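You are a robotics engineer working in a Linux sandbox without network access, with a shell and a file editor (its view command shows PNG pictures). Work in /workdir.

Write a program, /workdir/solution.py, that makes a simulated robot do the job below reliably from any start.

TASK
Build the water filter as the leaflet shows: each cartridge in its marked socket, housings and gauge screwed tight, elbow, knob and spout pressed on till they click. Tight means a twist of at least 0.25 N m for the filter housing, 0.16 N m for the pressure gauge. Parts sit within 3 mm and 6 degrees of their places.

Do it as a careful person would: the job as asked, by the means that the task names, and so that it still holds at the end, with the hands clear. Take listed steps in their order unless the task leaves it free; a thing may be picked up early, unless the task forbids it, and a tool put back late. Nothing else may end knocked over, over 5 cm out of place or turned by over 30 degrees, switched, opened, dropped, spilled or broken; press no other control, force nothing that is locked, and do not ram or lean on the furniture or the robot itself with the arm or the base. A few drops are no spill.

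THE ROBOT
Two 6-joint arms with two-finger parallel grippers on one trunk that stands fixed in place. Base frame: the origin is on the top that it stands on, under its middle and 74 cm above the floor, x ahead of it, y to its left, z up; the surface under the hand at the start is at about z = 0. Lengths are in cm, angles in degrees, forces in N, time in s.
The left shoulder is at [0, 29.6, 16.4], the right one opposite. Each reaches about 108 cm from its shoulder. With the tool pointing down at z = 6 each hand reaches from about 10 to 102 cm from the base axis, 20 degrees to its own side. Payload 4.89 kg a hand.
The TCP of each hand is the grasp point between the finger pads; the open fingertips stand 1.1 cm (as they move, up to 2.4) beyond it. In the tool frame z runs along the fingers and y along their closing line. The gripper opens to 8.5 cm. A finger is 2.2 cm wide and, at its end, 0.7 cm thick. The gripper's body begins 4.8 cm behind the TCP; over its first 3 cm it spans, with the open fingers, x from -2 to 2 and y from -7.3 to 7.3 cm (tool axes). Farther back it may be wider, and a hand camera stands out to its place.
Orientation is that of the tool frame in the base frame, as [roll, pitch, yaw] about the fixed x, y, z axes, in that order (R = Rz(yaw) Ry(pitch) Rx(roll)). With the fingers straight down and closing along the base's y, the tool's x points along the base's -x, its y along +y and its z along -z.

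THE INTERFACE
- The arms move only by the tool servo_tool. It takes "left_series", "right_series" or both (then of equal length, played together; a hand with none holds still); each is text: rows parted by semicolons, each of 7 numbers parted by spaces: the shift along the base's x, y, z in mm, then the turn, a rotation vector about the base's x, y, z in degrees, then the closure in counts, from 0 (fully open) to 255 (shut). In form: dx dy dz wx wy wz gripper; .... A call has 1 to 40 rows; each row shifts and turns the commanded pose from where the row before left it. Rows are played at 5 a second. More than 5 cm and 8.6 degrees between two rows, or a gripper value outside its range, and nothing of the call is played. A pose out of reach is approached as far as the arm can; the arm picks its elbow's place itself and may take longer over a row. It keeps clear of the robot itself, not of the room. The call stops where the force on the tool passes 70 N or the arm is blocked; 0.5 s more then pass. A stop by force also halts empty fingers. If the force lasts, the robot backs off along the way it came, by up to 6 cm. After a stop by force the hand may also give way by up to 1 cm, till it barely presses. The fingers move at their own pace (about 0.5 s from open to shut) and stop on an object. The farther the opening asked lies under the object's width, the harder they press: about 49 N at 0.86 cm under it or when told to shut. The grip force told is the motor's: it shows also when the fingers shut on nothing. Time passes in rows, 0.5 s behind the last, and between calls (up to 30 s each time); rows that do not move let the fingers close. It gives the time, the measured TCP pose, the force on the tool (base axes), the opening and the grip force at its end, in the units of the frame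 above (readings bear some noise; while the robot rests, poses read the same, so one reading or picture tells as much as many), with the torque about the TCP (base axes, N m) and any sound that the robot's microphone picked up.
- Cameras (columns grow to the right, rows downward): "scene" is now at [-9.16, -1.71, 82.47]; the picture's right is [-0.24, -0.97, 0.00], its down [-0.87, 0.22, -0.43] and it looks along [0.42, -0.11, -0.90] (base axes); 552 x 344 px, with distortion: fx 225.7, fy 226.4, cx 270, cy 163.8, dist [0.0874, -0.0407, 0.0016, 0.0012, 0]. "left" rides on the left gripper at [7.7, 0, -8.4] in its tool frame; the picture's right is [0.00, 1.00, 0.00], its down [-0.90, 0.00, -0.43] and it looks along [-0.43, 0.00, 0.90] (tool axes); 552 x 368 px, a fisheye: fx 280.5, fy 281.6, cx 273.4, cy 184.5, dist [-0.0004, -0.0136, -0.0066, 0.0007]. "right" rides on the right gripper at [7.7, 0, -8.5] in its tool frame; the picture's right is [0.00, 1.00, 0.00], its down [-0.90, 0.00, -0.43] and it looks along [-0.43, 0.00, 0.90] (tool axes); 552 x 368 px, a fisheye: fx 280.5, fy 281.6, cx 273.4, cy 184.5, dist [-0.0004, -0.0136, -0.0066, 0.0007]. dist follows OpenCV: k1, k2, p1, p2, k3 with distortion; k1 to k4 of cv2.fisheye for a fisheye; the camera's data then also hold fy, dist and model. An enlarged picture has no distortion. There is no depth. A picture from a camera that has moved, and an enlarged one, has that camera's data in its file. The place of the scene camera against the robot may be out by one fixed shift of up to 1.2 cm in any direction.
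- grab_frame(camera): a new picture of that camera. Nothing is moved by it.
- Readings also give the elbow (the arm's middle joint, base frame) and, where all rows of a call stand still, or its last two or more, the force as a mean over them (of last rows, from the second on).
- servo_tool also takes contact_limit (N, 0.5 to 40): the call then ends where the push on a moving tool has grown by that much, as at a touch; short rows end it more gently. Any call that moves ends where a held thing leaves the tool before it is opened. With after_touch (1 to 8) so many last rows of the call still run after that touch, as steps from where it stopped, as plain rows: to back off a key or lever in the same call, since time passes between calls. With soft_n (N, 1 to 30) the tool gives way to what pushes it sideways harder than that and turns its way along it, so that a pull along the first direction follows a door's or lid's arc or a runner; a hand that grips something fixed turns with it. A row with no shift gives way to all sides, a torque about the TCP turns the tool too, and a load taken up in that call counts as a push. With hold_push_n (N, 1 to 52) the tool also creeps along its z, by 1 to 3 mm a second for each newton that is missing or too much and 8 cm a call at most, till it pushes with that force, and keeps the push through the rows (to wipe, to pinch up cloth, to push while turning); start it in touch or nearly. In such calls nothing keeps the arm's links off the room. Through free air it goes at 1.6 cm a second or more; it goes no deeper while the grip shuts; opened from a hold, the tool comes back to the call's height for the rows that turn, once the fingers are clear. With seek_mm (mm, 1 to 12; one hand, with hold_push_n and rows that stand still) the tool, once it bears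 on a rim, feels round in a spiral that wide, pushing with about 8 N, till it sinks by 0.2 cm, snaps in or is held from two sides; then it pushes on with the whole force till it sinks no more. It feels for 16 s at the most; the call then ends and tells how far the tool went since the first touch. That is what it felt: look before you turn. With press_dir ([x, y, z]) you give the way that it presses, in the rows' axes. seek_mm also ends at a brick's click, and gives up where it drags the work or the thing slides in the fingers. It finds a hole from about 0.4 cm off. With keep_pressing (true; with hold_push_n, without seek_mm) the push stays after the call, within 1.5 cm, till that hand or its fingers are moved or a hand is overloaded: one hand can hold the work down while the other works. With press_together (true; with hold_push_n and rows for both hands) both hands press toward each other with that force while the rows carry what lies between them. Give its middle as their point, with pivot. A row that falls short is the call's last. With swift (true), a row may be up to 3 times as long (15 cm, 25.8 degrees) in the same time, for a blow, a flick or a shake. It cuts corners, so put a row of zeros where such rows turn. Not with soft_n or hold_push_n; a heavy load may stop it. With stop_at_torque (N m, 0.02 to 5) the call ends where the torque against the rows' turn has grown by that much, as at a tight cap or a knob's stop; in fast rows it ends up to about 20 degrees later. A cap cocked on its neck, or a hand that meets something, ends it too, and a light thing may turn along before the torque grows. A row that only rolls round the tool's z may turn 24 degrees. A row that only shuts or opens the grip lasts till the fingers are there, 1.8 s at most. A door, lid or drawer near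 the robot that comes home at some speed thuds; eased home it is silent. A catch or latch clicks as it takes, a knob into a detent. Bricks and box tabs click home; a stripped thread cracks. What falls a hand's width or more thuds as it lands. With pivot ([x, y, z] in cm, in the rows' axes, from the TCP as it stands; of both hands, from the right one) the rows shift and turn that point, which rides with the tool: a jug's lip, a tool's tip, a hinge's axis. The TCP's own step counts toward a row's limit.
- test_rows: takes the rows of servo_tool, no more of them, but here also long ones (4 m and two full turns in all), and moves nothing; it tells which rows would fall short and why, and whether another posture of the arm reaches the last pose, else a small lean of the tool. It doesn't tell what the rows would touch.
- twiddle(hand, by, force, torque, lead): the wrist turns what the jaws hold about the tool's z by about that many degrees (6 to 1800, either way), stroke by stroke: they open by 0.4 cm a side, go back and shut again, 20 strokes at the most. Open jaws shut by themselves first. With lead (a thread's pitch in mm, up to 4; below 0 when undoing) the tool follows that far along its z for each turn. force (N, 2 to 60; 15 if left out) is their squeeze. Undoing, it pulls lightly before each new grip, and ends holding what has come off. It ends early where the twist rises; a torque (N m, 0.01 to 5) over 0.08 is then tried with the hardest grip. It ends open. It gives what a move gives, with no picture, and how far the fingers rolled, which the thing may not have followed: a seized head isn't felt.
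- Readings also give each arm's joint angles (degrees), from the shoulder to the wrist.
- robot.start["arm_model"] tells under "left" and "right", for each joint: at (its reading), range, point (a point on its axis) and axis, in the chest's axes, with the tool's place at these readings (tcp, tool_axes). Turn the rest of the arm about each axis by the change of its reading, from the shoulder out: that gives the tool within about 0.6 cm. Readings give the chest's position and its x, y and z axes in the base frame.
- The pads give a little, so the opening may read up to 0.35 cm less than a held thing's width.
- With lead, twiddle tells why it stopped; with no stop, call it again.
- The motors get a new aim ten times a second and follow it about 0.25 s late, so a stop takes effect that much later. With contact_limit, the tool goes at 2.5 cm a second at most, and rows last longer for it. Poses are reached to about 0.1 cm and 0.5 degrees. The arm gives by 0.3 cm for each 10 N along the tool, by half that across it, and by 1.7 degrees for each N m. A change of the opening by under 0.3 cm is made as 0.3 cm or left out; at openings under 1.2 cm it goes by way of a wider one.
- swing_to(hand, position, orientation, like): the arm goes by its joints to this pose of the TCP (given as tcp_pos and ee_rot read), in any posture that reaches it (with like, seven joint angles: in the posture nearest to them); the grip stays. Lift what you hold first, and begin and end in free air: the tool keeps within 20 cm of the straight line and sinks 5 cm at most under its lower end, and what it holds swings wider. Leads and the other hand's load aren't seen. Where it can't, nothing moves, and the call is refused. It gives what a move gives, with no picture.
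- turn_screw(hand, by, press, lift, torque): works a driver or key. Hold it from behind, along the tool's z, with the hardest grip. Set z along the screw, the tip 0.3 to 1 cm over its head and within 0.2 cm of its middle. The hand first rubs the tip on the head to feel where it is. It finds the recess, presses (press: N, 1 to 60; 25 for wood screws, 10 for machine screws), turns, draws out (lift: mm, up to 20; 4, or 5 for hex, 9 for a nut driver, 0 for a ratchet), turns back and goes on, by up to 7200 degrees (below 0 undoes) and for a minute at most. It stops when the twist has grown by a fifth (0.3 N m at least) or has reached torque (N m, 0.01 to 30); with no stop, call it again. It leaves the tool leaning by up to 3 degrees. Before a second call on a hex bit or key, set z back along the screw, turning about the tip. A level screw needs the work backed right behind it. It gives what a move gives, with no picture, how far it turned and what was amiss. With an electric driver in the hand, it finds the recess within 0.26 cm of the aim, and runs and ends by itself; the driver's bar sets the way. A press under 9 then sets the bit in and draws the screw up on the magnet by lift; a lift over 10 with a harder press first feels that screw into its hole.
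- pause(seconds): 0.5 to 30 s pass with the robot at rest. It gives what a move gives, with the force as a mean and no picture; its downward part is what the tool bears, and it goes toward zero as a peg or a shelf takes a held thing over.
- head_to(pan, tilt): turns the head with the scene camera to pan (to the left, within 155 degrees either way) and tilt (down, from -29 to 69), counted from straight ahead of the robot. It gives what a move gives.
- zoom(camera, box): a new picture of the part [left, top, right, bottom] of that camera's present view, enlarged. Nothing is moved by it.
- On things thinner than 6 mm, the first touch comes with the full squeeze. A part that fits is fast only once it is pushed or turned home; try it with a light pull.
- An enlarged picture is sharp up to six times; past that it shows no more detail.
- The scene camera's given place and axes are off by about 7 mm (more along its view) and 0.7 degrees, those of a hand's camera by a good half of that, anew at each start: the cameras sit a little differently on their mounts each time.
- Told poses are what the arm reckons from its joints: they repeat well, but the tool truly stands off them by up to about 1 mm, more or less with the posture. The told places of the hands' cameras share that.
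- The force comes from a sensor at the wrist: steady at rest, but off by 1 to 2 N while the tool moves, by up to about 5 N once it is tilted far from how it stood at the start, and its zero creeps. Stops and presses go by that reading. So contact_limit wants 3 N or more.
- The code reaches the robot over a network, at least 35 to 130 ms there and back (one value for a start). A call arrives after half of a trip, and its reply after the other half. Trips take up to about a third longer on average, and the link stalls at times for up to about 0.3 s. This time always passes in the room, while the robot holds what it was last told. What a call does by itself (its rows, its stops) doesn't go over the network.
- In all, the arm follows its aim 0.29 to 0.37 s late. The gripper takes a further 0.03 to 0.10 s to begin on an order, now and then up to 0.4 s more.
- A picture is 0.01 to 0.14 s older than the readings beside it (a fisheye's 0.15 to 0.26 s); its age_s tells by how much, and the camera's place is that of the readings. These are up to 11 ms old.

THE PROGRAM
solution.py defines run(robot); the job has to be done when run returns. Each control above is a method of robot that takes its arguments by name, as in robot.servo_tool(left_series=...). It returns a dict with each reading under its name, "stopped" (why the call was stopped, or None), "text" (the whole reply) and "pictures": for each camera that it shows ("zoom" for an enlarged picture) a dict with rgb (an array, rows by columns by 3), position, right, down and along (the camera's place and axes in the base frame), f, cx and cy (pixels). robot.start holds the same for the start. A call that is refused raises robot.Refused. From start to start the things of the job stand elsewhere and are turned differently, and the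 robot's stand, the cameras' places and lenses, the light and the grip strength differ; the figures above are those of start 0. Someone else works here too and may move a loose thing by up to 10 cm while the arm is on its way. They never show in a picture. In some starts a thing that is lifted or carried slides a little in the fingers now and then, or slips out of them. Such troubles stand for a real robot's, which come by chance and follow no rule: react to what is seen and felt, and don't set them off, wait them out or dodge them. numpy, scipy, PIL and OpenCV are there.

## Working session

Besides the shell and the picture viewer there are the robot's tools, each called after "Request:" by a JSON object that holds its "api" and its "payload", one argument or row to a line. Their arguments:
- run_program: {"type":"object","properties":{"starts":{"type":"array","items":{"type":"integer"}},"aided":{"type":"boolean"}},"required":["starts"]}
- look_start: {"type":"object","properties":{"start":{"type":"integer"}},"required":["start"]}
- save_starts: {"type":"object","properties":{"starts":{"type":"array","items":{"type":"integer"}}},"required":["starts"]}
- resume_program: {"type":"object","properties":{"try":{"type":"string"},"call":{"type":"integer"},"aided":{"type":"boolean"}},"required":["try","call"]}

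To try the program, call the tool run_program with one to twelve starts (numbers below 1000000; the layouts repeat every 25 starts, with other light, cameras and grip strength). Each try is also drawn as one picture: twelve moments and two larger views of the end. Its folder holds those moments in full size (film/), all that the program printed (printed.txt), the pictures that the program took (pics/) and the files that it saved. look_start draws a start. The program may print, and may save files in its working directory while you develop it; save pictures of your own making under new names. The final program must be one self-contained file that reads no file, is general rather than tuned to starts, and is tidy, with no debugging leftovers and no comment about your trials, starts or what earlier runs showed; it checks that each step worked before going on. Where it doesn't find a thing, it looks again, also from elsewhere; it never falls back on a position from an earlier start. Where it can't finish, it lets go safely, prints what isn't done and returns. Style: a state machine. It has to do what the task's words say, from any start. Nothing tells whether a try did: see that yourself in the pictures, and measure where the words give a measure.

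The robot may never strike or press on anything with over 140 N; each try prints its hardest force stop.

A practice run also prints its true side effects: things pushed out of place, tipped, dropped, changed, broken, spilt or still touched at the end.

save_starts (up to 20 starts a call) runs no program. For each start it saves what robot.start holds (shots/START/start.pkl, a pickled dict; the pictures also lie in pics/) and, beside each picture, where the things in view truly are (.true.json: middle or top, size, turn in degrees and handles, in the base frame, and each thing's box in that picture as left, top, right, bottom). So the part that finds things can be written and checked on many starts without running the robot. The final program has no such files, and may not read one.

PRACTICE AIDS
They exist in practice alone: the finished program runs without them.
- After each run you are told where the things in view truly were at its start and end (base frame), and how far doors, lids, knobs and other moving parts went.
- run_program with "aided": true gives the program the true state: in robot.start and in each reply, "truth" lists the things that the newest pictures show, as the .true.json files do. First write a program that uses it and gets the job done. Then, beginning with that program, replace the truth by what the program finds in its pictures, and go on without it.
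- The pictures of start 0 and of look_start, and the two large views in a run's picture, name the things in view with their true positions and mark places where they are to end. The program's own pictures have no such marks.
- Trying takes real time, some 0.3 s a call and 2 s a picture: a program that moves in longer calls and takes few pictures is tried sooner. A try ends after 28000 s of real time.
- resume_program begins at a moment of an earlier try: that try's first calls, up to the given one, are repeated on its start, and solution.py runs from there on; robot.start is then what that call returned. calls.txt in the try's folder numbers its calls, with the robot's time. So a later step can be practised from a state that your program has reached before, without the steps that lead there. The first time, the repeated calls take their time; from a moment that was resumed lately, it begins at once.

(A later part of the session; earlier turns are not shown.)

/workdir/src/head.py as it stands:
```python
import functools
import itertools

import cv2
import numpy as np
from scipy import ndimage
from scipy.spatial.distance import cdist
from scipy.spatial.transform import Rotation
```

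```bash
cd /workdir && cat src/i_job.py dev/w.py dev/mk.sh dev/lg.sh dev/build.sh
```

```text
# ----------------------------------------------------------------------------
# The job: a state machine. Each state does its part, checks it and gives the next state.
# ----------------------------------------------------------------------------
DOWN = [0, 0, -1]
TRIES = 8  # setbacks within one step before the robot gives up


class Job:
    def __init__(self, robot):
        self.rig = Rig(robot)
        self.eyes = Eyes(self.rig)
        self.planner = Planner(self.rig)
        self.steps = list(STEPS)
        self.overview = []
        self.setbacks = 0
        self.part = self.hand = self.grip = self.watcher = None
        self.side_views = []
        self.unloaded = np.zeros(3)

    def run(self):
        state = self.check_shoulders
        while state:
            try:
                state = state()
            except (Setback, self.rig.robot.Refused) as trouble:
                print("setback:", trouble)
                self.setbacks += 1
                state = self.recover if self.setbacks < TRIES else None

    @property
    def step(self):
        return self.steps[0]

    def loose(self, kind):
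        return [thing for thing in self.rig.standing(self.eyes.mounted) if thing.kind == kind]

    # --- getting to know the table ---
    def check_shoulders(self):
        for hand in HANDS:
            self.eyes.check_shoulder(hand)
        return self.survey

    def survey(self):
        rig, eyes = self.rig, self.eyes
        rig.floor = UNSEEN_FLOOR
        self.overview = eyes.overview()
        tall, rig.things = rig.things, []
        found = eyes.discover("base", self.overview, TABLE, 1, 0.1)
        eyes.discover("leaflet", self.overview, TABLE[TABLE[:, 0] > 45], 1, 0.05)
        rig.things += tall
        if not found:
            raise Setback("the base isn't to be seen")
        eyes.base, rig.floor = found[0], TRAVEL_FLOOR + 1
        for hand in HANDS:
            if eyes.calibrate(hand, self.overview) < GLIMPSED:
                raise Setback(f"the {hand} camera doesn't make out the base")
        rig.things, rig.floor = [eyes.base], TRAVEL_FLOOR
        for kind, count in list(KIT.items())[1:]:
            eyes.discover(kind, self.overview, TABLE[TABLE[:, 0] > (45 if kind == "leaflet" else -99)], count, 0.1)
        return self.next_step

    # --- fetching a part ---
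    def next_step(self):
        if not self.steps:
            return self.finish
        self.setbacks = 0
        self.part = min(self.loose(self.step.kind), key=lambda thing: norm(thing.centre - self.eyes.base.centre), default=None)
        return self.locate

    def locate(self):
        self.side_views = self.eyes.examine(self.part)
        if not self.side_views:
            raise Setback(f"the {self.part.kind} isn't where it was")
        return self.pick

    def pick(self):
        rig, part = self.rig, self.part
        choice = self.planner.pick(part, self.step, self.eyes.base)
        if not choice:
            raise Setback(f"neither hand can take the {part.kind}")
        self.hand, self.grip, part.T, leads_on = choice
        hand, away = self.hand, -(part.T @ self.grip.T)[:3, 2]
        rig.jaws(hand, self.grip.opening)
        rig.approach(hand, part.T @ self.grip.T, away)
        rig.feel(hand, shifted(part.T @ self.grip.T, 5 * away))
        view = self.eyes.cameras[hand].view(part.centre, 2 * part.shape.reach + 4)
        if self.eyes.follow(part, [view], 0.4) < SEEN or self.eyes.follow(part, self.side_views + [view], 0.3) < SEEN:
            raise Setback(f"the {part.kind} isn't where it was")
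        self.grasp(hand, self.grip)
        rig.hold(hand, part)
        rig.line(hand, shifted(rig.tool(hand), 2 * EZ), 0.5)
        rig.withdraw(hand, unit(away + EZ))
        if not leads_on:
            return self.set_aside
        direct = self.grip.way == "top" and self.mount_plan()[0] < np.inf
        return self.carry if direct else self.pass_over

    def grasp(self, hand, grip):
        """Feels its way in to the part from close by, and shuts on it."""
        rig, goal = self.rig, self.part.T @ grip.T
        inward, unloaded = goal[:3, 2], rig.force(hand)
        deeper = 0.3 * (self.part.kind == "gasket")  # down to what it lies on
        touched = rig.line(hand, shifted(goal, -3.5 * inward), 0.5)["stopped"] or rig.feel(hand, shifted(goal, -inward), 0.4, 4)
        touched = touched or rig.feel(hand, shifted(goal, deeper * inward), 0.1, 3.5)
        if touched:
            rig.ease(hand, unloaded)
        if (goal - rig.tool(hand))[:3, 3] @ inward > 0.3:
            raise Setback(f"the {hand} hand met something on its way to the {self.part.kind}")
        rig.jaws(hand, grip.squeeze)
        if not -0.35 < rig.gap(hand) - grip.width < 0.35 or rig.gap(hand) < grip.squeeze + 0.15:
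            raise Setback(f"the {hand} hand has no proper hold on the {self.part.kind}")

    def mount_plan(self):
        in_hand = self.rig.load[self.hand][1]
        return self.planner.mount(self.hand, self.part, inv(in_hand), self.grip.opening, self.step, self.eyes.base)

    def pass_over(self):
        rig, eyes, part = self.rig, self.eyes, self.part
        giver, taker = self.hand, OTHER[self.hand]
        taken, place = self.planner.meeting(giver, self.grip, self.step, eyes.base)
        rig.make_way(giver, rig.arms[giver].solve(place @ inv(rig.load[giver][1])))
        rig.travel(giver, place @ inv(rig.load[giver][1]))
        rig.jaws(taker, taken.opening)
        rig.travel(taker, part.T @ taken.T @ pose(-8 * EZ))
        for spread, back in ((0.8, 4.5), (0.3, 3.5)):
            views = [camera.view(part.centre, 2 * part.shape.reach + 4) for camera in eyes.cameras.values()]
            if eyes.weigh_up(giver, views, spread) < GLIMPSED:
                raise Setback(f"the {part.kind} doesn't show in the {giver} hand")
            rig.line(taker, part.T @ taken.T @ pose(-back * EZ), 1.0)
        self.grasp(taker, taken)
        rig.load[giver] = None
        rig.hold(taker, part)
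        rig.jaws(giver, self.grip.opening)
        self.hand, self.grip = taker, taken
        rig.line(giver, rig.tool(giver) @ pose(-9 * EZ), 1.0)
        return self.carry

    def set_aside(self):
        raise Setback("todo")

    # --- mounting it ---
    def over_seat(self, height):
        """The tool's pose at which the held part stands straight over its seat, with its foot at a height."""
        seat = self.step.seat(self.eyes.base, height)
        if self.part.shape.round:
            seat[:3, :3] = rot_between(self.part.T[:3, 2], EZ) @ self.part.T[:3, :3]
        return seat @ inv(self.rig.load[self.hand][1])

    def carry(self):
        rig, eyes, hand, step = self.rig, self.eyes, self.hand, self.step
        cost, spin = self.mount_plan()
        if cost == np.inf:
            raise Setback(f"the {hand} hand can't bring the {self.part.kind} to its seat")
        low = step.seat(eyes.base, step.rim + 1) @ spin @ inv(rig.load[hand][1])
        rig.approach(hand, low, EZ)
        own_side = yaw_of(rig.tool(hand)[:3, 0]) + 180
        wanted = [sight_line(own_side + turn, 55) for turn in (70, -70, 110, -110)]
        others = [rig.joints(hand), rig.arms[hand].solve(low)]
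        port = step.seat(eyes.base, step.rim + 0.5)[:3, 3]
        self.watcher = eyes.station(port, 24, wanted, (OTHER[hand],), skip=[eyes.base, *self.under()], others=others)
        return self.aim

    def under(self):
        """The parts that are already in the seat of this step."""
        seat = self.step.seat(self.eyes.base, 0)[:2, 3]
        return [thing for thing in self.eyes.mounted if norm(thing.T[:2, 3] - seat) < 1]

    def seat_views(self):
        seat = self.step.seat(self.eyes.base, self.step.home)[:3, 3]
        size = max(22, 2 * norm(self.part.centre - seat) + 12)
        cameras = [self.eyes.cameras[self.hand]] + [self.watcher] * bool(self.watcher)
        return [camera.view((seat + self.part.centre) / 2, size) for camera in cameras]

    def sight(self, spread):
        """Measures how the held part stands to the base."""
        views = self.seat_views()
        if self.eyes.anchor(views, spread) < GLIMPSED:
            raise Setback("the base isn't where it was")
        if self.eyes.weigh_up(self.hand, views, spread) < GLIMPSED:
            raise Setback(f"the {self.part.kind} doesn't show in the {self.hand} hand")

    def aim(self):
        rig, hand = self.rig, self.hand
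        self.sight(0.9)
        rig.line(hand, self.over_seat(self.part.T[2, 3]), 1.0)
        for _ in range(4):
            goal = self.over_seat(self.step.rim + 1)
            if rig.feel(hand, goal):
                raise Setback(f"the {self.part.kind} met something above its seat")
            rig.settle(hand, goal)
            self.sight(0.3)
            shift, turn = difference(self.part.T, self.over_seat(self.part.T[2, 3]) @ rig.load[hand][1])
            if norm(shift) < 0.2 and norm(turn) < 3:
                rig.settle(hand, self.over_seat(self.step.rim + 0.6))
                return self.insert
        raise Setback(f"the {self.part.kind} won't stay over its seat")

    def push(self, newtons, count=6, **options):
        return self.rig.stand(self.hand, count, hold_push_n=newtons, press_dir=DOWN, **options)

    def let_go(self):
        rig = self.rig
        rig.ease(self.hand, self.unloaded)
        rig.load[self.hand] = None
        rig.jaws(self.hand, max(self.grip.width + 1.0, 1.6))

    def insert(self):
        rig, hand, step = self.rig, self.hand, self.step
        self.unloaded, clicks = rig.force(hand), rig.clicks
        rig.feel(hand, self.over_seat(step.home - 0.2), 0.12, 3.5)
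        if step.fastening != "strip down":
            self.push(9)
        if self.part.T[2, 3] > step.entered:
            raise Setback(f"the {self.part.kind} doesn't go into its seat")
        if step.fastening == "screw":
            self.start_thread()
        elif step.fastening != "strip down":
            for newtons in (22, 35, 50)[:3 if step.kind == "spout" else 2]:
                if rig.clicks == clicks:
                    self.push(newtons)
        self.let_go()
        self.eyes.mounted.append(self.part)
        if step.fastening == "click" and rig.clicks > clicks:
            return self.inspect
        return {"strip down": self.strip_down, "screw": self.screw}.get(step.fastening, self.press)

    def start_thread(self):
        """Gives the part its first turn in the grip that brought it."""
        rig, hand = self.rig, self.hand
        poses = np.array([turned(rig.tool(hand), -5 * k * EZ, self.part.T[:3, 3]) for k in range(1, 19)])
        Q = rig.arms[hand].solve(poses)
        rig.make_way(hand, Q)
        good = (rig.room(hand, Q, self.grip.opening, None, [self.part]) > 0.4) & (np.abs(Q[:, 5] - rig.joints(hand)[5]) < 120)
        if good[0]:
            rig.play(hand, list(poses[:int(np.cumprod(good).sum())]), hold_push_n=9, press_dir=DOWN)

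    def stand_over(self, height, gap):
        """The hand, its poses all round and their costs for working on the part from straight above."""
        point = self.step.seat(self.eyes.base, height + fingertip(gap))[:3, 3]
        self.hand, poses, costs = self.planner.upright(point, gap, (self.hand, OTHER[self.hand]), [self.part, self.eyes.base])
        return poses, costs + np.abs(self.rig.arms[self.hand].solve(poses)[:, 5] - self.rig.joints(self.hand)[5]) / 10

    def come_down(self, goal, gap, above):
        """Brings the empty hand, at an opening, to a little above a pose."""
        rig, hand = self.rig, self.hand
        rig.jaws(hand, gap)
        rig.travel(hand, shifted(goal, above * EZ))
        rig.settle(hand, shifted(goal, above * EZ))
        self.unloaded = rig.force(hand)

    def clear_of_part(self):
        """Draws the open hand straight back, till its fingers are above the part."""
        rig, hand = self.rig, self.hand
        top = apply(self.part.T, self.part.shape.skin)[:, 2].max()
        away = -rig.tool(hand)[:3, 2]
        rig.line(hand, shifted(rig.tool(hand), max(top + 4.5 - rig.tool(hand)[2, 3], 0) / away[2] * away), 1.0)

    def strip_down(self):
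        """Strips the gasket down its collar with the fingertips, from two sides."""
        rig = self.rig
        self.clear_of_part()
        poses, costs = self.stand_over(self.step.home + 0.5, 5.0)
        first = int(np.argmin(np.nan_to_num(costs + np.roll(costs, -6), nan=np.inf)))
        for goal in (poses[first], poses[(first + 6) % 24]):
            self.come_down(goal, 5.05, 2.2)
            rig.feel(self.hand, shifted(goal, -0.4 * EZ), 0.2, 12)
            high = rig.tool(self.hand)[2, 3] - goal[2, 3]
            rig.ease(self.hand, self.unloaded)
            rig.line(self.hand, shifted(goal, 2.5 * EZ), 1.0)
            if high > 0.3:
                raise Setback("the gasket doesn't go down its collar")
        return self.inspect

    def press(self):
        """Presses the part home with the shut fingertips."""
        rig, clicks = self.rig, self.rig.clicks
        top = self.step.home + self.part.shape.skin[:, 2].max()
        self.clear_of_part()
        poses, costs = self.stand_over(top, 0.0)
        goal = poses[np.nanargmin(costs)]
        self.come_down(goal, 0.0, self.step.rim - self.step.home + 0.6)
        rig.feel(self.hand, shifted(goal, -0.3 * EZ), 0.2, 4)
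        self.push(50, 8)
        high = rig.tool(self.hand)[2, 3] - goal[2, 3]
        rig.ease(self.hand, self.unloaded)
        rig.line(self.hand, shifted(goal, 2.5 * EZ), 1.0)
        if high > 0.25 and rig.clicks == clicks:
            raise Setback(f"the {self.part.kind} doesn't go home")
        return self.inspect

    def screw(self):
        """Turns the part stroke by stroke in a light grip, which slips before the thread can strip, till it is tight."""
        rig, step = self.rig, self.step
        width, height, depth = HOLDS[step.kind]["top"]
        self.clear_of_part()
        poses, costs = self.stand_over(step.home + height - depth + 0.2, width + 1.0)
        hand, rolls = self.hand, self.rig.arms[self.hand].solve(poses)[:, 5]
        runs = [np.cumprod([np.isfinite(costs[k - j]) and abs(rolls[k - j] - rolls[k]) < 170 for j in range(11)]).sum()
                for k in range(24)]
        first = int(np.argmax(runs - np.nan_to_num(costs) / 1000))
        start, stroke = poses[first], 15 * (runs[first] - 1)
        if stroke < 30:
            raise Setback(f"there is no room to turn the {step.kind}")
        rig.make_way(hand, rig.arms[hand].solve(poses[first - np.arange(runs[first])]))
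        self.come_down(start, width + 1.0, 4.0)
        if rig.feel(hand, start, 0.4):
            raise Setback(f"the {hand} hand met something on its way to the {step.kind}")
        free = rig.torque(hand)[2]
        for _ in range(int(2200 / stroke)):
            rig.jaws(hand, width - 0.3)
            T = rig.tool(hand)
            turn = [turned(shifted(T, -0.2 * k / stroke * EZ), -k * EZ) for k in np.arange(7.5, stroke + 1, 7.5)]
            rig.play(hand, turn, stop_at_torque=step.tight * 0.8)
            tight = rig.torque(hand)[2] - free > 0.7 * step.tight and self.tighten(free, turn[-1])
            back = int(norm(difference(rig.tool(hand), start)[1]) / 22) + 1
            rig.play(hand, [width + 1.0] + ([] if tight else between(rig.tool(hand), start, back)))
            if tight:
                return self.inspect
            rig.settle(hand, start)
        raise Setback(f"the {step.kind} doesn't come tight")

    def tighten(self, free, limit):
        """Creeps on in a firm grip till the twist is well over what is asked. Tells whether it got there."""
        rig, hand = self.rig, self.hand
        if rig.torque(hand)[2] - free < 1.5 * self.step.tight:
            rig.jaws(hand, self.grip.width - 1.0)
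        for _ in range(20):
            if rig.torque(hand)[2] - free > 1.5 * self.step.tight:
                return True
            if difference(rig.tool(hand), limit)[1][2] > 5:
                break
            rig.play(hand, [turned(rig.tool(hand), -1.5 * EZ)])
        return False

    def inspect(self):
        rig, step = self.rig, self.step
        self.clear_of_part()
        self.part.T = step.seat(self.eyes.base, step.home)
        rig.withdraw(self.hand, EZ)
        self.steps.pop(0)
        return self.next_step

    def recover(self):
        return None

    def finish(self):
        for hand in HANDS:
            self.rig.travel(hand, self.rig.parks(hand)[0], polite=True)
        return None


def run(robot):
    Job(robot).run()


# ---- development wrapper: logs, state snapshots, resume ----
import pickle,time,traceback,os,sys,io
RESUME=None
NAMES={'base':'filter base','gasket':'rubber gasket','sediment':'sediment cartridge','carbon':'carbon cartridge','mineral':'mineral cartridge','housing':'filter housing','strainer':'mesh strainer','elbow':'inlet elbow','gauge':'pressure gauge','knob':'tap knob','spout':'swan-neck spout','leaflet':'water filter leaflet','rest':'gasket rest','board':'fittings board'}
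np.set_printoptions(suppress=True,precision=2,linewidth=200)
class Counted:
    def __init__(s,robot,n=0): s._r=robot; s.n=n; s.start=robot.start; s.Refused=robot.Refused; s.pics=0
    def __getattr__(s,k):
        if k.startswith('_'): raise AttributeError(k)
        f=getattr(s._r,k)
        def g(**a):
            s.n+=1; r=f(**a); s.last=r
            if k=='servo_tool': trace(s,a,r)
            return r
        return g
LOG=None
def log(*a): print(*a,file=LOG,flush=True)
def trace(s,a,r):
    h='left' if 'left_series' in a else 'right'; o={k:v for k,v in a.items() if 'series' not in k and k!='press_dir'}
    ex=[x[:150] for x in r['text'].split('\n') if not x.startswith(('time:','left_','right_','chest','head pan','left joints','right joints'))]
    log('      #%d %s n%d'%(s.n,h[0],a[h+'_series'].count(';')+1),*['%s=%s'%(k[:6],v) for k,v in o.items()],r[h+'_tcp_pos'],r[h+'_ee_rot'],'F',r[h+'_force'],'T',r[h+'_ft_torque'],'g',r[h+'_finger_gap'],r[h+'_grasp_force'],ex or '')
def err(rig,th):
    c=[t for t in rig.readings.get('truth') or [] if t['name']==NAMES[th.kind]]
    if not c: return ''
    t=min(c,key=lambda t:norm(t['centre']-th.centre)); return 'err %s'%(th.centre-t['centre'])
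def spy(cls,name,show):
    f=getattr(cls,name)
    def g(s,*a,**k):
        pre=show(s,a,None,None); r=f(s,*a,**k); log('   ',name,'#%d'%s.rig.robot.n,show(s,a,r,pre)); return r
    setattr(cls,name,g)
def dd(A,B): a,b=difference(A,B); return '%s %s'%(a,b.round(1))
spy(Eyes,'follow',lambda s,a,r,p: a[0].T.copy() if p is None else '%s %.2f views %d at %s moved %s %s'%(a[0].kind,r,len(a[1]),a[0].centre,dd(p,a[0].T),err(s.rig,a[0])))
spy(Eyes,'weigh_up',lambda s,a,r,p: s.rig.load[a[0]][1].copy() if p is None else '%.2f views %d in-hand change %s foot %s %s'%(r,len(a[1]),dd(p,s.rig.load[a[0]][1]),s.rig.load[a[0]][0].T[:3,3],err(s.rig,s.rig.load[a[0]][0])))
spy(Eyes,'anchor',lambda s,a,r,p: s.base.T.copy() if p is None else '%.2f moved %s nudges %s %s'%(r,dd(p,s.base.T),[str(apply(v.carrier@inv(v.tools[v.camera.name]),s.rig.tool(a[0][0].camera.name)[:3,3]*[1,1,0]+4*EZ)-s.rig.tool(a[0][0].camera.name)[:3,3]*[1,1,0]-4*EZ) for v in a[0]],err(s.rig,s.base)))
spy(Eyes,'calibrate',lambda s,a,r,p: 1 if p is None else '%s %.2f error %s base %s'%(a[0],r,dd(np.eye(4),s.cameras[a[0]].error),s.base.centre))
spy(Planner,'pick',lambda s,a,r,p: 1 if p is None else r and '%s %s lean %.0f on %s'%(r[0],r[1].way,(25*r[1].cost)**.5,r[3]))
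spy(Planner,'meeting',lambda s,a,r,p: 1 if p is None else 'lean %.0f at %s'%((25*r[0].cost)**.5,r[1][:3,3]))
_find=find
def find(kind,*a,**k):
    t=time.process_time(); r=_find(kind,*a,**k); log('    find',kind,['%.2f %s'%(s,apply(T,SHAPES[kind].centre).round(1)) for s,T in r[:5 if KIT[kind]>1 else 3]],'%.0fs'%(time.process_time()-t)); return r
class Pick(pickle.Pickler):
    def persistent_id(s,o):
        if isinstance(o,Counted): return 'robot'
        if isinstance(o,Shape): return ('shape',[k for k,v in SHAPES.items() if v is o][0])
        if isinstance(o,Step): return ('step',STEPS.index(o))
        if isinstance(o,type) and o.__name__ in globals() and globals()[o.__name__] is o: return ('class',o.__name__)
        if isinstance(o,View):
            if not hasattr(o,'file'):
                o.file=os.path.abspath('view_%d_%d.pkl'%(o.call,id(o)%1000))
                pickle.dump({k:(cv2.imencode('.png',v)[1] if k=='rgb' else v) for k,v in o.__dict__.items() if k not in('camera','logs','colours','edge_distance','range')},open(o.file,'wb'))
            return ('view',os.path.basename(o.file),o.camera)
class Unpick(pickle.Unpickler):
    def persistent_load(s,p):
        if p=='robot': return s.robot
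        if p[0]=='view':
            v=View.__new__(View); v.__dict__.update(pickle.load(open([d+'/'+p[1] for d in s.dirs if os.path.exists(d+'/'+p[1])][0],'rb'))); v.rgb=cv2.imdecode(v.rgb,-1); v.camera=p[2]; del v.file; return v
        return {'shape':SHAPES,'step':STEPS,'class':globals()}[p[0]][p[1]]
RECENT=[]
_vinit=View.__init__
def vinit(s,picture,camera): _vinit(s,picture,camera); s.call=camera.rig.robot.n; s.truth=camera.rig.readings.get('truth'); RECENT.append(s)
View.__init__=vinit
def snapshot(job,name):
    keep=job.rig.readings; job.rig.readings={k:v for k,v in keep.items() if k!='pictures'}; job.recent=list(RECENT); RECENT.clear()
    lenses={c:c.lens for c in (*job.eyes.cameras.values(),job.eyes.head)}
    for c,l in lenses.items(): c.lens=dict(l,rgb=np.zeros(l['rgb'].shape[:2]+(0,)))
    Pick(open('state_%d_%s.pkl'%(job.rig.robot.n,name),'wb')).dump(job); job.rig.readings=keep
def restore(folder,call,name,robot):
    import glob
    d=glob.glob('/workdir/runs/%s*'%folder)[0]; u=Unpick(open(glob.glob('%s/state_%d_%s.pkl'%(d,call,name))[0],'rb')); u.robot=robot; u.dirs=[d]; return u.load()
STATES=[k for k in 'check_shoulders survey next_step locate pick pass_over set_aside carry aim insert strip_down press screw inspect recover search finish give_up make_room refind_base take_stock'.split() if hasattr(Job,k)]
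def logged(name):
    f=getattr(Job,name)
    def g(s):
        snapshot(s,name); log('%s #%d t%.0f cpu%.0f %s'%(name.upper(),s.rig.robot.n,s.rig.readings['time'],time.process_time(),s.steps[0].kind if s.steps else ''))
        try: return f(s)
        except BaseException as e:
            log('  !!',repr(e),[(x.name,x.lineno) for x in traceback.extract_tb(e.__traceback__) if x.name!='g']); print('  in',name,'#%d'%s.rig.robot.n)
            try: snapshot(s,'failed')
            except Exception: pass
            raise
    g.__name__=name; setattr(Job,name,g)
for k in STATES: logged(k)
def run(robot):
    global LOG
    LOG=open('log.txt','w')
    if RESUME:
        job=restore(*RESUME[:3],Counted(robot,RESUME[1])); first=getattr(job,RESUME[2]); job.check_shoulders=first; Job.__getstate__=lambda s:{k:v for k,v in s.__dict__.items() if k!='check_shoulders'}
    else: job=Job(Counted(robot))
    if 'before' in globals(): before(job)
    job.run(); print('end #%d t%.0f cpu%.0f left %d'%(job.rig.robot.n,job.rig.readings['time'],time.process_time(),len(job.steps)))
#!/bin/bash
# mk.sh [folder call state] [extra.py]
cd /workdir; dev/build.sh solution.py dev/w.py
if [ -n "$3" ]; then echo "RESUME=('$1',$2,'$3')" >> solution.py; shift 3; fi
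[ -n "$1" ] && cat "$1" >> solution.py
python3 -m py_compile solution.py && echo built
#!/bin/bash
# lg.sh [runprefix] : log without the call trace
d=$(ls -d /workdir/runs/${1}* | tail -1); echo $d; grep -v '^      #' $d/log.txt | cut -c1-${2:-220}
#!/bin/bash
# build.sh out extra...
cd /workdir; out=$1; shift
cat src/head.py src/[a-i]_*.py "$@" > $out
```

```bash
cd /workdir && cat src/b_shapes.py src/b_z_parts.py; cat dev/load.py
```

```text
# ----------------------------------------------------------------------------
# Shapes: turned profiles, boxes and printed marks, with their outlines
# ----------------------------------------------------------------------------
# How a material looks against the table (log brightness, log red/green, log blue/green, share of edge pixels),
# and how much that varies. Of what lies around a thing, all that is known is that it is plain.
MATERIALS = {
    "around": ((0, 0, 0, 0), (9, 9, 9, 0.035)),
    "white": ((0.38, 0.02, -0.045, 0), (0.24, 0.035, 0.04, 9)),
    "paper": ((0.24, 0.03, -0.06, 0.2), (0.3, 0.06, 0.07, 0.08)),
    "grey": ((-0.2, 0.0, -0.02, 0), (0.28, 0.04, 0.05, 9)),
    "chrome": ((-0.05, 0.03, -0.03, 0), (0.33, 0.05, 0.06, 9)),
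    "slate": ((-0.35, 0.01, 0.02, 0), (0.24, 0.03, 0.03, 9)),
    "black": ((-0.88, 0.02, 0.01, 0), (0.2, 0.03, 0.035, 9)),
    "hole": ((-1.1, 0.0, -0.05, 0), (0.45, 0.15, 0.15, 9)),
    "blue": ((-0.22, -0.36, 0.39, 0), (0.28, 0.14, 0.1, 9)),
    "clear": ((0.0, -0.16, 0.14, 0), (0.26, 0.05, 0.05, 9)),
    "green": ((-0.45, -0.49, -0.32, 0), (0.28, 0.12, 0.08, 9)),
    "red": ((-0.44, 0.62, -0.24, 0), (0.3, 0.15, 0.08, 9)),
    "brass": ((-0.32, 0.24, -0.59, 0), (0.3, 0.09, 0.17, 9)),
    "wood": ((-0.2, 0.2, -0.29, 0), (0.36, 0.05, 0.07, 9)),
}
MATERIAL = {name: k for k, name in enumerate(MATERIALS)}
LOOKS, SPREADS = np.array(list(MATERIALS.values()), np.float32).transpose(1, 0, 2)
DIRECTIONS = np.array([np.sqrt(1 - z * z) * heading(137.5 * k) + z * EZ for k, z in enumerate(np.linspace(-1, 1, 260))])


def some(array, count):
    return array[np.linspace(0, len(array) - 1, count).astype(int)]


def ring(centre, axis, radius, spacing):
    """Points and tangents round a circle."""
    count = int(max(8, 2 * np.pi * round(radius, 1) / spacing))
    phase = (np.arange(count)[:, None] + 0.5) * 2 * np.pi / count
    u = across(axis)
    v = np.cross(axis, u)
    return centre + radius * (np.cos(phase) * u + np.sin(phase) * v), np.cos(phase) * v - np.sin(phase) * u


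class Shape:
    """A rigid thing in its own frame. It can be ray-cast and tells its outline from any eye."""

    def __init__(self):
        self.strips = []  # cone strips: origin, axis, r0, z0, r1, z1, material
        self.circles = []  # centre, axis, radius
        self.boxes = []  # pose, half sizes, material
        self.marks = []  # flat rectangles on a top face: centre, half sizes, material
        self.lines = []  # two ends

    def lathe(self, origin, axis, profile, material):
        """Profile points are (r, z) or (r, z, material from there on)."""
        origin, axis = np.array(origin, float), unit(axis)
        for a, b in zip(profile, profile[1:]):
            material = a[2] if len(a) > 2 else material
            self.strips.append([*origin, *axis, a[0], a[1], b[0], b[1], MATERIAL[material]])
        self.circles += [(origin + axis * p[1], axis, p[0]) for p in profile if p[0] > 0.05]
        return self

    def tube(self, points, radius, material):
        for a, b in zip(np.array(points, float), np.array(points[1:], float)):
            self.strips.append([*a, *unit(b - a), radius, -0.05, radius, norm(b - a) + 0.05, MATERIAL[material]])
        return self

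    def box(self, centre, half, material, lean=0.0):
        T, half = twist([*centre, lean, 0, 0]), np.array(half, float)
        self.boxes.append((T, half, MATERIAL[material]))
        for k in range(3):
            for i, j in ((1, 1), (1, -1), (-1, 1), (-1, -1)):
                middle, reach = np.roll([0, i, j], k) * half, np.eye(3)[k] * half
                self.lines.append(apply(T, [middle - reach, middle + reach]))
        return self

    def mark(self, centre, half, material):
        centre = np.array(centre, float)
        self.marks.append((centre, half, MATERIAL[material]))
        corners = [centre + [i * half, j * half, 0] for i, j in ((1, 1), (1, -1), (-1, -1), (-1, 1))]
        self.lines += [(0.85 * a + 0.15 * b, 0.15 * a + 0.85 * b) for a, b in zip(corners, corners[1:] + corners[:1])]
        return self

    def cast(self, eye, rays):
        """Distance, material and surface normal where each ray first meets the shape."""
        depth = np.full(len(rays), np.inf)
        material = np.zeros(len(rays), int)
        normal = np.zeros((len(rays), 3))
        if len(self.strips):
            S = self.strips
            offset, axis = eye - S[:, :3], S[:, 3:6]
            r0, z0, r1, z1 = S[:, 6:10].T
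            flat = np.abs(z1 - z0) < 1e-6
            slope = (r1 - r0) / np.where(flat, 1.0, z1 - z0)
            oz, dz, od = (offset * axis).sum(1), rays @ axis.T, rays @ offset.T
            oo, reach = (offset ** 2).sum(1) - oz ** 2, r0 + slope * (oz - z0)
            a = 1 - dz ** 2 * (1 + slope ** 2)
            b = od - oz * dz - reach * slope * dz
            with np.errstate(all="ignore"):
                root = np.sqrt(b * b - a * (oo - reach ** 2))
                t = np.full(a.shape, np.inf)
                for tried in ((-b - root) / a, (-b + root) / a):
                    z = oz + tried * dz
                    t = np.where(((z - z0) * (z - z1) <= 0) & (tried > 0) & (tried < t), tried, t)
                level = (z0 - oz) / dz
                r2 = oo + 2 * level * (od - oz * dz) + level ** 2 * (1 - dz ** 2)
                t = np.where(flat, np.where(((r2 - r0 ** 2) * (r2 - r1 ** 2) <= 0) & (level > 0), level, np.inf), t)
            k = t.argmin(1)
            depth = t[np.arange(len(rays)), k]
            hit = np.isfinite(depth)
            local = offset[k] + rays * np.where(hit, depth, 0)[:, None]
            radial = unit(local - axis[k] * (local * axis[k]).sum(1)[:, None])
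            normal = unit(radial * (z1 - z0)[k, None] - axis[k] * (r1 - r0)[k, None]) * hit[:, None]
            material = np.where(hit, S[k, 10], 0).astype(int)
        for T, half, stuff in self.boxes:
            with np.errstate(all="ignore"):
                ends = (np.array([[-half], [half]]) - apply(inv(T), eye)) / (rays @ T[:3, :3])
            enter, leave = ends.min(0), ends.max(0).min(1)
            t = enter.max(1)
            hit = (t < leave) & (t > 0) & (t < depth)
            depth[hit], material[hit], normal[hit] = t[hit], stuff, T[:3, :3].T[enter.argmax(1)][hit]
        for centre, half, stuff in self.marks:
            spot = eye + rays * np.where(np.isfinite(depth), depth, 0)[:, None] - centre
            material[(np.abs(spot) < [half, half, 0.15]).all(1)] = stuff
        return depth, material, normal

    def finish(self):
        """Works out what stays the same once all pieces are added."""
        self.strips = np.array(self.strips).reshape(-1, 11)
        skin = [apply(T, half * np.array(np.meshgrid(*[np.linspace(-1, 1, int(k) + 2) for k in half])).reshape(3, -1).T)
                for T, half, _ in self.boxes]
        for strip in self.strips:
            origin, axis, (r0, z0, r1, z1) = strip[:3], strip[3:6], strip[6:10]
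            for share in np.linspace(0, 1, int(abs(z1 - z0)) + 2):
                skin.append(ring(origin + axis * (z0 + share * (z1 - z0)), axis, r0 + share * (r1 - r0), 0.9)[0])
        skin = np.vstack(skin)
        self.skin = skin[np.unique(np.round(skin / 0.6), axis=0, return_index=True)[1]]
        self.centre = (skin.min(0) + skin.max(0)) / 2
        self.round = not self.boxes and not self.strips[:, [0, 1, 3, 4]].any()
        self.reach = np.linalg.norm(skin - self.centre, axis=1).max()
        return self

    def distance(self, points):
        """How far points lie outside the shape, taken as solid."""
        beyond = [np.abs(apply(inv(T), points)) - half for T, half, _ in self.boxes]
        S = self.strips[np.abs(self.strips[:, 9] - self.strips[:, 7]) > 0.05]
        local = points[:, None] - S[:, :3]
        z = (local * S[:, 3:6]).sum(-1)
        r = np.sqrt(np.maximum((local ** 2).sum(-1) - z ** 2, 0)) - np.maximum(S[:, 6], S[:, 8])
        z = np.abs(z - (S[:, 7] + S[:, 9]) / 2) - np.abs(S[:, 9] - S[:, 7]) / 2
        beyond = np.concatenate([np.stack([r, z, 0 * z - 99], -1)] + [b[:, None] for b in beyond], 1)
        return (np.linalg.norm(np.maximum(beyond, 0), axis=-1) + np.minimum(beyond.max(-1), 0)).min(1)

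    def outline(self, eye, spacing):
        """Points and tangents along every curve that may show as an edge."""
        rings = [ring(centre, axis, radius, spacing) for centre, axis, radius in self.circles]
        points, tangents = [r[0] for r in rings], [r[1] for r in rings]
        lines = list(self.lines)
        for strip in self.strips:
            origin, axis, (r0, z0, r1, z1) = strip[:3], strip[3:6], strip[6:10]
            height = (eye - origin) @ axis
            side = eye - origin - height * axis
            if abs(z1 - z0) > 0.22:
                cosine = (r0 + (r1 - r0) / (z1 - z0) * (height - z0)) / (norm(side) + 1e-9)
                for sign in (1, -1) if abs(cosine) < 1 else ():
                    radial = cosine * unit(side) + sign * np.sqrt(1 - cosine ** 2) * np.cross(axis, unit(side))
                    lines.append((origin + axis * z0 + r0 * radial, origin + axis * z1 + r1 * radial))
        for a, b in lines:
            count = int(max(1, round(norm(b - a) / spacing)))
            points.append(a + np.outer((np.arange(count) + 0.5) / count, b - a))
            tangents.append(np.tile(unit(b - a), (count, 1)))
        return np.vstack(points), np.vstack(tangents)

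    def edges(self, eye, count):
        """Points, tangents and weights of the edges that show from an eye."""
        points, tangents = self.outline(eye, 14 * self.reach / count)
        far = np.linalg.norm(points - eye, axis=1)
        aside = 0.04 * unit(np.cross(points - eye, tangents))
        (d0, m0, n0), (d1, m1, n1) = (self.cast(eye, unit(points + side - eye)) for side in (aside, -aside))
        d0, d1 = np.minimum(d0 - far, 99), np.minimum(d1 - far, 99)
        shown = np.maximum(d0, d1) > -0.12
        weights = np.where(m0 != m1, 1.0, 0.4 * (m0 > 0) * ((np.abs((n0 * n1).sum(1)) < 0.75) | (np.abs(d0 - d1) > 0.5))) * shown
        return points[weights > 0], tangents[weights > 0], weights[weights > 0]

    @functools.lru_cache(maxsize=None)
    def probes(self, direction):
        """What to test in a picture taken from one of the DIRECTIONS: edges, and spots with their materials."""
        toward = DIRECTIONS[direction]
        eye = self.centre + (25 + 2 * self.reach) * toward
        span = 1.1 * self.reach + 1.2
        grid = np.mgrid[-1:1:48j, -1:1:48j].reshape(2, -1).T @ [across(toward), np.cross(toward, across(toward))]
        rays = unit(self.centre + span * grid - eye)
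        depth, material, _ = self.cast(eye, rays)
        patches = material.reshape(48, 48)
        even = (ndimage.minimum_filter(patches, 2) == ndimage.maximum_filter(patches, 2)).ravel()
        inner = np.flatnonzero((material > 0) & (even | ((even * material > 0).sum() < 30)))
        off, nearest = ndimage.distance_transform_edt(patches == 0, span / 24, return_indices=True)
        outer = np.flatnonzero(np.abs(off - 0.8 - span / 20) < span / 30)
        spots = np.concatenate([some(inner, 32), some(outer, 20)])
        depth = depth.reshape(48, 48)[tuple(nearest)].ravel()
        points, tangents, weights = self.edges(eye, 200)
        crowd = cdist(unit(points - eye), unit(points - eye)) * (25 + 2 * self.reach) < 0.12 * self.reach
        shares = np.cumsum(weights / crowd.sum(1))
        chosen = np.searchsorted(shares, (np.arange(64) + 0.5) / 64 * shares[-1])
        edges = points[chosen].astype(np.float32), tangents[chosen].astype(np.float32)
        return *edges, (eye + rays[spots] * depth[spots, None]).astype(np.float32), material[spots]


# ----------------------------------------------------------------------------
# The kit: every part has its origin at its foot, z along its axis, x to its side arm
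# ----------------------------------------------------------------------------
PLATE = 3.0
COLLARS = [(-8.4, 2.8), (0.0, 2.8), (8.4, 2.8)]
PORT_IN, PORT_BAR, PORT_TAP, PORT_OUT = (-10.8, -4.4), (-4.2, -4.4), (4.2, -4.4), (10.8, -4.4)


def turned_part(profile, material):
    return Shape().lathe([0, 0, 0], EZ, profile, material)


def base_shape():
    shape = Shape().box([0, 0, 1.45], [13.47, 6.97, 1.45], "white")
    shape.mark([-2.87, -1.0, PLATE], 0.53, "black").mark([5.55, -1.0, PLATE], 0.53, "green")
    for collar in COLLARS:
        shape.lathe([*collar, 0], EZ, [(2.34, PLATE), (2.34, 4.38), (2.26, 4.5), (2.05, 4.5), (2.05, 3.0),
                                       (0.5, 3.0), (0.5, 4.1), (0.4, 4.2), (0, 4.2)], "grey")
    shape.lathe([*PORT_IN, 0], EZ, [(1.1, PLATE), (1.1, 4.5), (0.82, 4.5), (0.66, 4.3, "hole"), (0.66, 3), (0, 3)], "grey")
    shape.lathe([*PORT_BAR, 0], EZ, [(0.5, 3.5), (0.5, 4.55), (0.4, 4.65), (0, 4.65)], "brass")
    shape.lathe([*PORT_TAP, 0], EZ, [(1.3, PLATE), (1.3, 3.7), (1.1, 3.9), (0.4, 3.9, "brass"), (0.4, 5), (0, 5)], "chrome")
    return shape.lathe([*PORT_OUT, 0], EZ, [(1.2, PLATE), (1.2, 3.7), (1, 3.9), (0.5, 3.9), (0.5, 5.3), (0, 5.3)], "chrome")


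def cartridge_shape(body, caps):
    return turned_part([(0, 2, "hole"), (0.62, 2), (0.62, 0.15, caps), (0.78, 0), (1.8, 0), (1.8, 0.7), (1.75, 0.7, body),
                        (1.75, 9.3, caps), (1.8, 9.3), (1.8, 9.87), (1.67, 10), (0.78, 10), (0.62, 9.85, "hole"), (0.62, 8), (0, 8)], caps)


def elbow_shape():
    shape = turned_part([(0, 1.2), (0.62, 1.2), (0.62, 0), (1.0, 0), (1.0, 0.22, "blue"), (1.0, 0.38, "white"),
                         (1.0, 2.7), (0.7, 3.0), (0, 3.0)], "white")
    return shape.lathe([0, 0, 2.1], EX, [(0.75, 0.6), (0.75, 2.3), (0.52, 2.3, "blue"), (0.52, 2.62), (0, 2.62)], "white")


def spout_shape():
    shape = turned_part([(0, 0), (0.9, 0), (0.9, 3.1), (0.43, 3.5)], "chrome")
    bend = [(2.25 - 2.25 * np.cos(a), 0, 7.2 + 2.25 * np.sin(a)) for a in np.radians(np.arange(0, 181, 22.5))]
    shape.tube([(0, 0, 3.5), *bend, (4.5, 0, 6.1)], 0.43, "chrome")
    return shape.lathe([4.5, 0, 0], EZ, [(0, 5.6), (0.5, 5.6), (0.5, 6.1), (0.43, 6.1)], "chrome")


def rest_shape():
    shape = Shape().box([0, 0, 0.25], [12.0, 3.4, 0.25], "wood")
    return shape.box([0, 1.35, 1.0], [12.0, 0.5, 0.5], "wood").box([0, -1.35, 1.0], [12.0, 0.5, 0.5], "wood")


def board_shape():
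    shape = Shape().box([0, 0, 0.5], [14.0, 3.2, 0.5], "wood")
    for x, radius in ((-5.5, 0.5), (0, 0.4), (5.5, 0.35), (11, 0.45)):
        shape.lathe([x, 0, 1], EZ, [(radius, 0), (radius, 1.3), (0, 1.3)], "wood")
    return shape.lathe([-11, 0, 1], EZ, [(1.1, 0), (1.1, 1.3), (0.7, 1.3, "hole"), (0.7, 0), (0, 0)], "wood")


def leaflet_shape():
    return Shape().box([0, 0, 0.15], [21, 9.6, 0.15], "white").box([0, -2.1, 13.4], [21, 0.1, 15], "paper", -30)


SHAPES = {kind: shape.finish() for kind, shape in {
    "base": base_shape(),
    "gasket": turned_part([(2.45, 0), (2.95, 0), (2.95, 0.5), (2.45, 0.5), (2.45, 0)], "red"),
    "sediment": cartridge_shape("white", "white"),
    "carbon": cartridge_shape("black", "slate"),
    "mineral": cartridge_shape("green", "white"),
    "housing": turned_part([(0, 9.9), (2.45, 9.9), (2.45, 8.2, "clear"), (2.45, 1.4, "blue"), (2.45, 0), (2.95, 0),
                            (2.95, 1.4), (2.75, 1.4, "clear"), (2.75, 8.2, "blue"), (2.87, 8.2), (2.87, 10.05),
                            (2.42, 10.55), (0, 10.7)], "blue"),
    "strainer": turned_part([(0, 0), (0.6, 0), (0.6, 0.25, "grey"), (0.6, 2.3, "white"), (0.6, 2.5), (0.5, 2.6), (0, 2.6)], "white"),
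    "elbow": elbow_shape(),
    "gauge": turned_part([(0, 0), (0.88, 0), (0.88, 0.92, "chrome"), (1.65, 0.92), (1.9, 1.2), (1.9, 2.8), (1.72, 3.0, "white"),
                          (0, 3.0)], "brass"),
    "knob": turned_part([(0, 0), (1.18, 0), (1.18, 1.5), (1.4, 1.5), (1.4, 2.5), (1.1, 2.8), (0, 2.8)], "blue"),
    "spout": spout_shape(),
    "rest": rest_shape(),
    "board": board_shape(),
    "leaflet": leaflet_shape(),
}.items()}


class Thing:
    """Something on the table or in a hand, at pose T."""

    def __init__(self, kind, T):
        self.kind, self.T, self.shape = kind, T, SHAPES[kind]

    @property
    def centre(self):
        return apply(self.T, self.shape.centre)

    def distance(self, points):
        return self.shape.distance(apply(inv(self.T), points))


FLATS = {"base": PLATE, "board": 1.0, "rest": 1.5}  # things that others may rest on, and how high
UPRIGHT, LYING, UPTURNED = np.eye(3), rot([90, 0, 0]), rot([180, 0, 0])
RESTS = {kind: [UPRIGHT, LYING, UPTURNED] for kind in SHAPES}  # the ways a thing can rest, the usual ones first
RESTS.update(gasket=[UPRIGHT], elbow=[rot([-90, 0, 0]) @ rot([0, 0, 6.5]), LYING @ rot([0, 0, -6.5]), UPRIGHT, UPTURNED],
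             spout=[rot([94.3, 0, 0]) @ rot([0, 0, -3]), rot([-94.3, 0, 0]) @ rot([0, 0, 3])])
USUAL_RESTS = {"housing": 2}
import pickle,glob,sys,time
for f in ['/workdir/src/head.py']+sorted(glob.glob('/workdir/src/[a-i]_*.py')): exec(compile(open(f).read(),f,'exec'))
exec(open('/workdir/dev/x0.py').read())
class FakeRobot:
    def __init__(s,start): s.start=start
DATA={int(p.split('start')[1].split('/')[0]):p for p in sorted(glob.glob('/workdir/runs/02[12]_start*/views.pkl'))}
DATA.pop(2)
def load(s):
    d=pickle.load(open(DATA[s],'rb')); rig=Rig(FakeRobot(d['start'])); cams={h:HandCamera(rig,h) for h in HANDS}; views=[]; tr={}
    for t in d['start']['truth']: tr[(t['name'],tuple(t['centre']))]=t
    for x in d['views']:
        v=View.__new__(View); v.camera=cams[x['hand']]; v.rgb=cv2.imdecode(x['jpg'],-1); v.f=x['f']; v.middle=x['middle']; v.tools=x['tools']; v.gaps=x['gaps']; v.links=x['links']; v.told=x['told']; v.carrier=v.tools[x['hand']]; v.tag=x['tag']; v.p=x['p']; v.truth=x['truth']
        if hasattr(v,'prepare'): v.prepare()
        views.append(v)
        if x['tag'] in('survey','cal'):
            for t in x['truth']: tr[(t['name'],tuple(t['centre']))]=t
    return rig,cams,views,list(tr.values())
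def mont(ims,cols,size=400,name='/tmp/m.png'):
    ims=[cv2.resize(i if i.ndim==3 else np.dstack([i]*3),(size,size),interpolation=cv2.INTER_AREA if size<552 else cv2.INTER_CUBIC)[...,::-1] for i in ims]
    while len(ims)%cols: ims.append(ims[0]*0)
    cv2.imwrite(name,np.vstack([np.hstack(ims[i:i+cols]) for i in range(0,len(ims),cols)]))
def overlay(v,things,holder=None,crop=None):
    S=2; im=cv2.resize((255*(v.rgb/255.)**.8).astype(np.uint8),None,fx=S,fy=S,interpolation=cv2.INTER_CUBIC); us=[]
    for t in things:
        C=to_camera(v,holder)@t.T
        if apply(C,t.shape.centre)[2]<4: continue
        P,_,w=t.shape.edges(inv(C)[:3,3],200+20*t.shape.reach); X=apply(C,P); ok=v.shows(X)[2] if hasattr(v,'range') else np.ones(len(P),bool)
        for u,k,ww in zip((v.pixels(X)+.5)*S-.5,ok,w):
            if np.abs(u).max()<5000: cv2.circle(im,(int(round(u[0])),int(round(u[1]))),1,((255,0,0) if ww>.5 else (255,255,0)) if k else (0,255,255),-1)
        us.append(v.pixels(apply(C,t.shape.centre))*S); r=t.shape.reach*v.f/apply(C,t.shape.centre)[2]*S
    if crop: r=int(r*crop); im=cv2.getRectSubPix(im,(2*r,2*r),tuple(map(float,us[0])))
    return im
def table_colour(cams,views):
    for h,c in cams.items():
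        S=[]
        for v in views:
            if v.camera is c and v.tag=='survey':
                v.expect([]); G=np.array([[x,y,0.] for x in range(5,60,2) for y in range(-44,45,2)]); r,cc,ok=v.shows(apply(inv(v.T),G)); S.append(v.colours[r,cc][ok])
        c.table=np.median(np.vstack(S),0)
def calibrate(cams,views,base,verbose=True):
    out=[]
    for h,c in cams.items():
        sh=base.shape; V=[v for v in views if v.camera is c and v.tag in('cal','survey')]
        for v in V: v.expect([])
        V=[v for v in V if v.shows(apply(inv(v.T)@base.T,sh.skin))[2].mean()>.4]
        st=[fit(sh,search(sh,base.T[None],[v],1.2,[1.2,1.2,.8,0,0,2],1)[0],[v],[1,1,1,1,1,2],.3) for v in V]
        T=fit(sh,base.T,V,[9,9,.02,.05,.05,9],.2,calibrate=True,starts=st); out.append(T)
        if verbose: print('  ',h,c.error[:3,3].round(2),rotvec(c.error[:3,:3]).round(2),'base off',(T[:3,3]-base.T[:3,3]).round(2),difference(base.T,T)[1].round(2),[likeness(sh,T[None],[v],.05)[0].round(2).item() for v in V])
    return out
NAMES={v:k for k,v in KINDS.items()}
SPOTS=np.mgrid[-10:72:.5,-80:80:.5].reshape(2,-1).T
ORDER=[('base',1),('leaflet',1),('board',1),('rest',1),('gasket',3),('housing',3),('mineral',1),('carbon',1),('sediment',1),('gauge',1),('knob',1),('elbow',1),('spout',1),('strainer',1)]
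def prepared(s):
    rig,cams,views,tr=load(s); table_colour(cams,views); calibrate(cams,views,from_truth([t for t in tr if 'base' in t['name']][0]),False); return rig,cams,views,tr
def survey(s,only=None):
    rig,cams,views,tr=prepared(s); V=[v for v in views if v.tag=='survey']; things=[]; log=[]
    for kind,n in ORDER:
        t0=time.time()
        for v in V: v.expect(things)
        t1=time.time(); c=find(kind,V,SPOTS,things,n); got=[]; rej=[]
        for sc,T in c:
            th=Thing(kind,T); clash=any((o.distance(apply(T,th.shape.skin))<-.3).mean()>.1 for o in things)
            if clash: continue
            e=min([norm(np.array(t['centre'])-th.centre) for t in tr if t['name']==NAMES[kind]] or [-1])
            if len(got)<n: things.append(th); got.append('%.2f%s'%(sc,'' if e<.5 else '(%.1f)'%e))
            elif e>1.5 and min(norm(o.centre-th.centre) for o in things)>2: rej.append('%.2f'%sc)
        log.append('%s %s|%s %.0fs'%(kind[:4],' '.join(got),''.join(rej[:1]),time.time()-t0))
    print(s,'; '.join(log),flush=True)
    pickle.dump(dict(things=[(t.kind,t.T) for t in things],err={h:c.error for h,c in cams.items()},table={h:c.table for h,c in cams.items()}),open(f'/tmp/found{s}.pkl','wb'))
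    return rig,cams,views,tr,things
def found(s):
    rig,cams,views,tr=load(s); d=pickle.load(open(f'/tmp/found{s}.pkl','rb'))
    for h in HANDS: cams[h].error=d['err'][h]; cams[h].table=d['table'][h]
    return rig,cams,views,tr,[Thing(*x) for x in d['things']]
```

```bash
cd /workdir && tail -32 runs/023_start13/log.txt | cut -c1-420; tail -5 runs/023_start13/calls.txt | cut -c1-250; ls runs/023_start13 | grep state
```

```text
    find gasket ['0.55 [31.  16.7  2. ]', '0.55 [32.4 25.   2. ]', '0.53 [33.7 33.4  2.1]', '0.18 [ 23.9 -26.1   1.1]', '0.14 [28.6 21.4  1.4]'] 2s
    find housing ['0.70 [  9.4 -29.1   3.2]', '0.70 [ 40.4 -43.    2.9]', '0.64 [ 41.  -28.    2.9]', '0.58 [ 10.3 -29.2   2.8]', '0.56 [ 41.1 -42.3   2.8]'] 10s
    find mineral ['0.61 [ 47.3 -13.4   5.2]', '0.47 [47.1  8.7  5. ]', '0.32 [ 30.1 -14.7   8.7]'] 2s
    find carbon ['0.69 [22.9 21.   5.5]', '0.33 [ 36.3 -12.6   7.7]', '0.24 [ 30.3 -15.5   8. ]'] 2s
    find sediment ['0.66 [47.1  8.7  5. ]', '0.35 [22.2 -4.9  4.4]', '0.35 [36.1 -6.   9.1]'] 2s
    find gauge ['0.67 [21.9 -4.6  1.5]', '0.39 [ 31.1 -34.6   0.5]', '0.32 [ 30.7 -15.6   3.7]'] 2s
    find knob ['0.65 [ 43.5 -55.2   1.3]', '0.22 [ 36.9 -24.9   3.2]', '0.18 [ 38.5 -47.3   2.3]'] 2s
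    find elbow ['0.45 [ 31.4 -34.3   1.1]', '0.35 [ 30.2 -15.6   3.5]', '0.35 [ 36.  -12.4   3. ]'] 12s
    find spout ['0.50 [ 24.4 -24.3   1.5]', '0.44 [39.9  2.4  4.3]', '0.42 [39.7 -5.9  4. ]'] 10s
    find strainer ['0.50 [ 19.7 -12.2   1.6]', '0.41 [34.7  7.1  3.9]', '0.40 [ 29.6 -14.7   3.5]'] 2s
NEXT_STEP #82 t229 cpu96 gasket
LOCATE #82 t229 cpu96 gasket
      #83 r n38 [-1.1, -88.74, 37.91] [-179.8, -0.1, 65.2] F [-0.7, 0.5, 0.8] T [-0.05, -0.1, -0.01] g 8.53 0.0 
      #84 l n23 [36.0, 19.15, 15.82] [-159.3, 15.3, 95.4] F [0.2, -1.4, 1.3] T [0.25, 0.03, -0.08] g 8.53 0.0 
    follow #85 gasket 0.66 views 1 at [30.96 16.83  1.75] moved [-0.01  0.17 -0.28] [-1.1 -0.  -0.1] err [-0.04  0.13 -0.05]
PICK #85 t273 cpu98 gasket
    pick #85 right top lean 0 on True
      #86 r n1 [-1.04, -88.72, 37.91] [-179.7, -0.1, 65.3] F [-0.6, 0.5, 0.9] T [-0.05, -0.08, -0.01] g 1.57 0.1 
      #87 l n23 [34.08, 79.97, 37.9] [179.8, -0.1, -109.9] F [0.3, -0.8, -0.4] T [0.13, 0.08, -0.04] g 8.53 0.1 
      #88 r n40 [32.61, 14.79, 14.97] [180.0, -0.4, -141.3] F [-0.3, -0.1, 1.2] T [0.04, -0.03, -0.01] g 1.57 0.0 
      #89 r n13 contac=5.0 [32.62, 14.77, 9.05] [180.0, 0.2, -141.3] F [-0.7, -0.1, 0.4] T [0.03, -0.08, 0.01] g 1.57 0.2 
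    follow #90 gasket 0.66 views 1 at [30.97 16.61  1.76] moved [ 0.02 -0.22  0.01] [ 0.2 -0.2  3.6] err [-0.03 -0.09 -0.04]
    follow #90 gasket 0.66 views 2 at [30.94 16.69  1.74] moved [-0.03  0.08 -0.03] [-0.2  0.2 -2.2] err [-0.06 -0.01 -0.06]
      #91 r n4 [32.65, 14.68, 7.41] [-179.9, 0.0, -139.6] F [-0.7, 0.2, 1.1] T [-0.01, -0.09, -0.01] g 1.57 0.1 
      #92 r n7 contac=4 [32.65, 14.69, 4.97] [179.9, -0.4, -139.6] F [0.0, 0.9, 0.6] T [-0.12, 0.0, -0.01] g 1.57 0.0 
      #93 r n14 contac=3.5 [32.61, 14.71, 3.87] [180.0, 0.0, -140.1] F [-0.3, 0.3, 1.1] T [-0.04, -0.04, -0.01] g 1.57 0.0 ["stopped in row 14 (right hand): the force on the tool changed by as much as was asked; the commanded pose now lies on the row's line, as far along as "]
      #94 r n1 [32.61, 14.7, 3.87] [180.0, 0.0, -140.1] F [-0.5, 0.2, 0.8] T [-0.02, -0.06, -0.01] g 0.68 17.1 
      #95 r n5 [32.61, 14.71, 5.91] [180.0, 0.0, -140.1] F [-0.5, -1.0, -0.2] T [0.16, -0.08, -0.01] g 0.68 17.3 
      #96 r n6 [32.59, 14.69, 14.88] [180.0, 0.0, -140.1] F [-0.4, -0.4, 0.1] T [0.04, -0.06, -0.02] g 0.68 16.8 
PASS_OVER #96 t305 cpu100 gasket
  !! Setback("the hands can't meet to pass on the gasket") [('pass_over', 1784), ('meeting', 1463)]
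RECOVER #96 t305 cpu100 gasket
92 297.0 s servo_tool
93 300.6 s servo_tool
94 301.6 s servo_tool
95 303.3 s servo_tool
96 305.2 s servo_tool
state_0_check_shoulders.pkl
state_10_survey.pkl
state_82_locate.pkl
state_82_next_step.pkl
state_85_pick.pkl
state_96_failed.pkl
state_96_pass_over.pkl
state_96_recover.pkl
```

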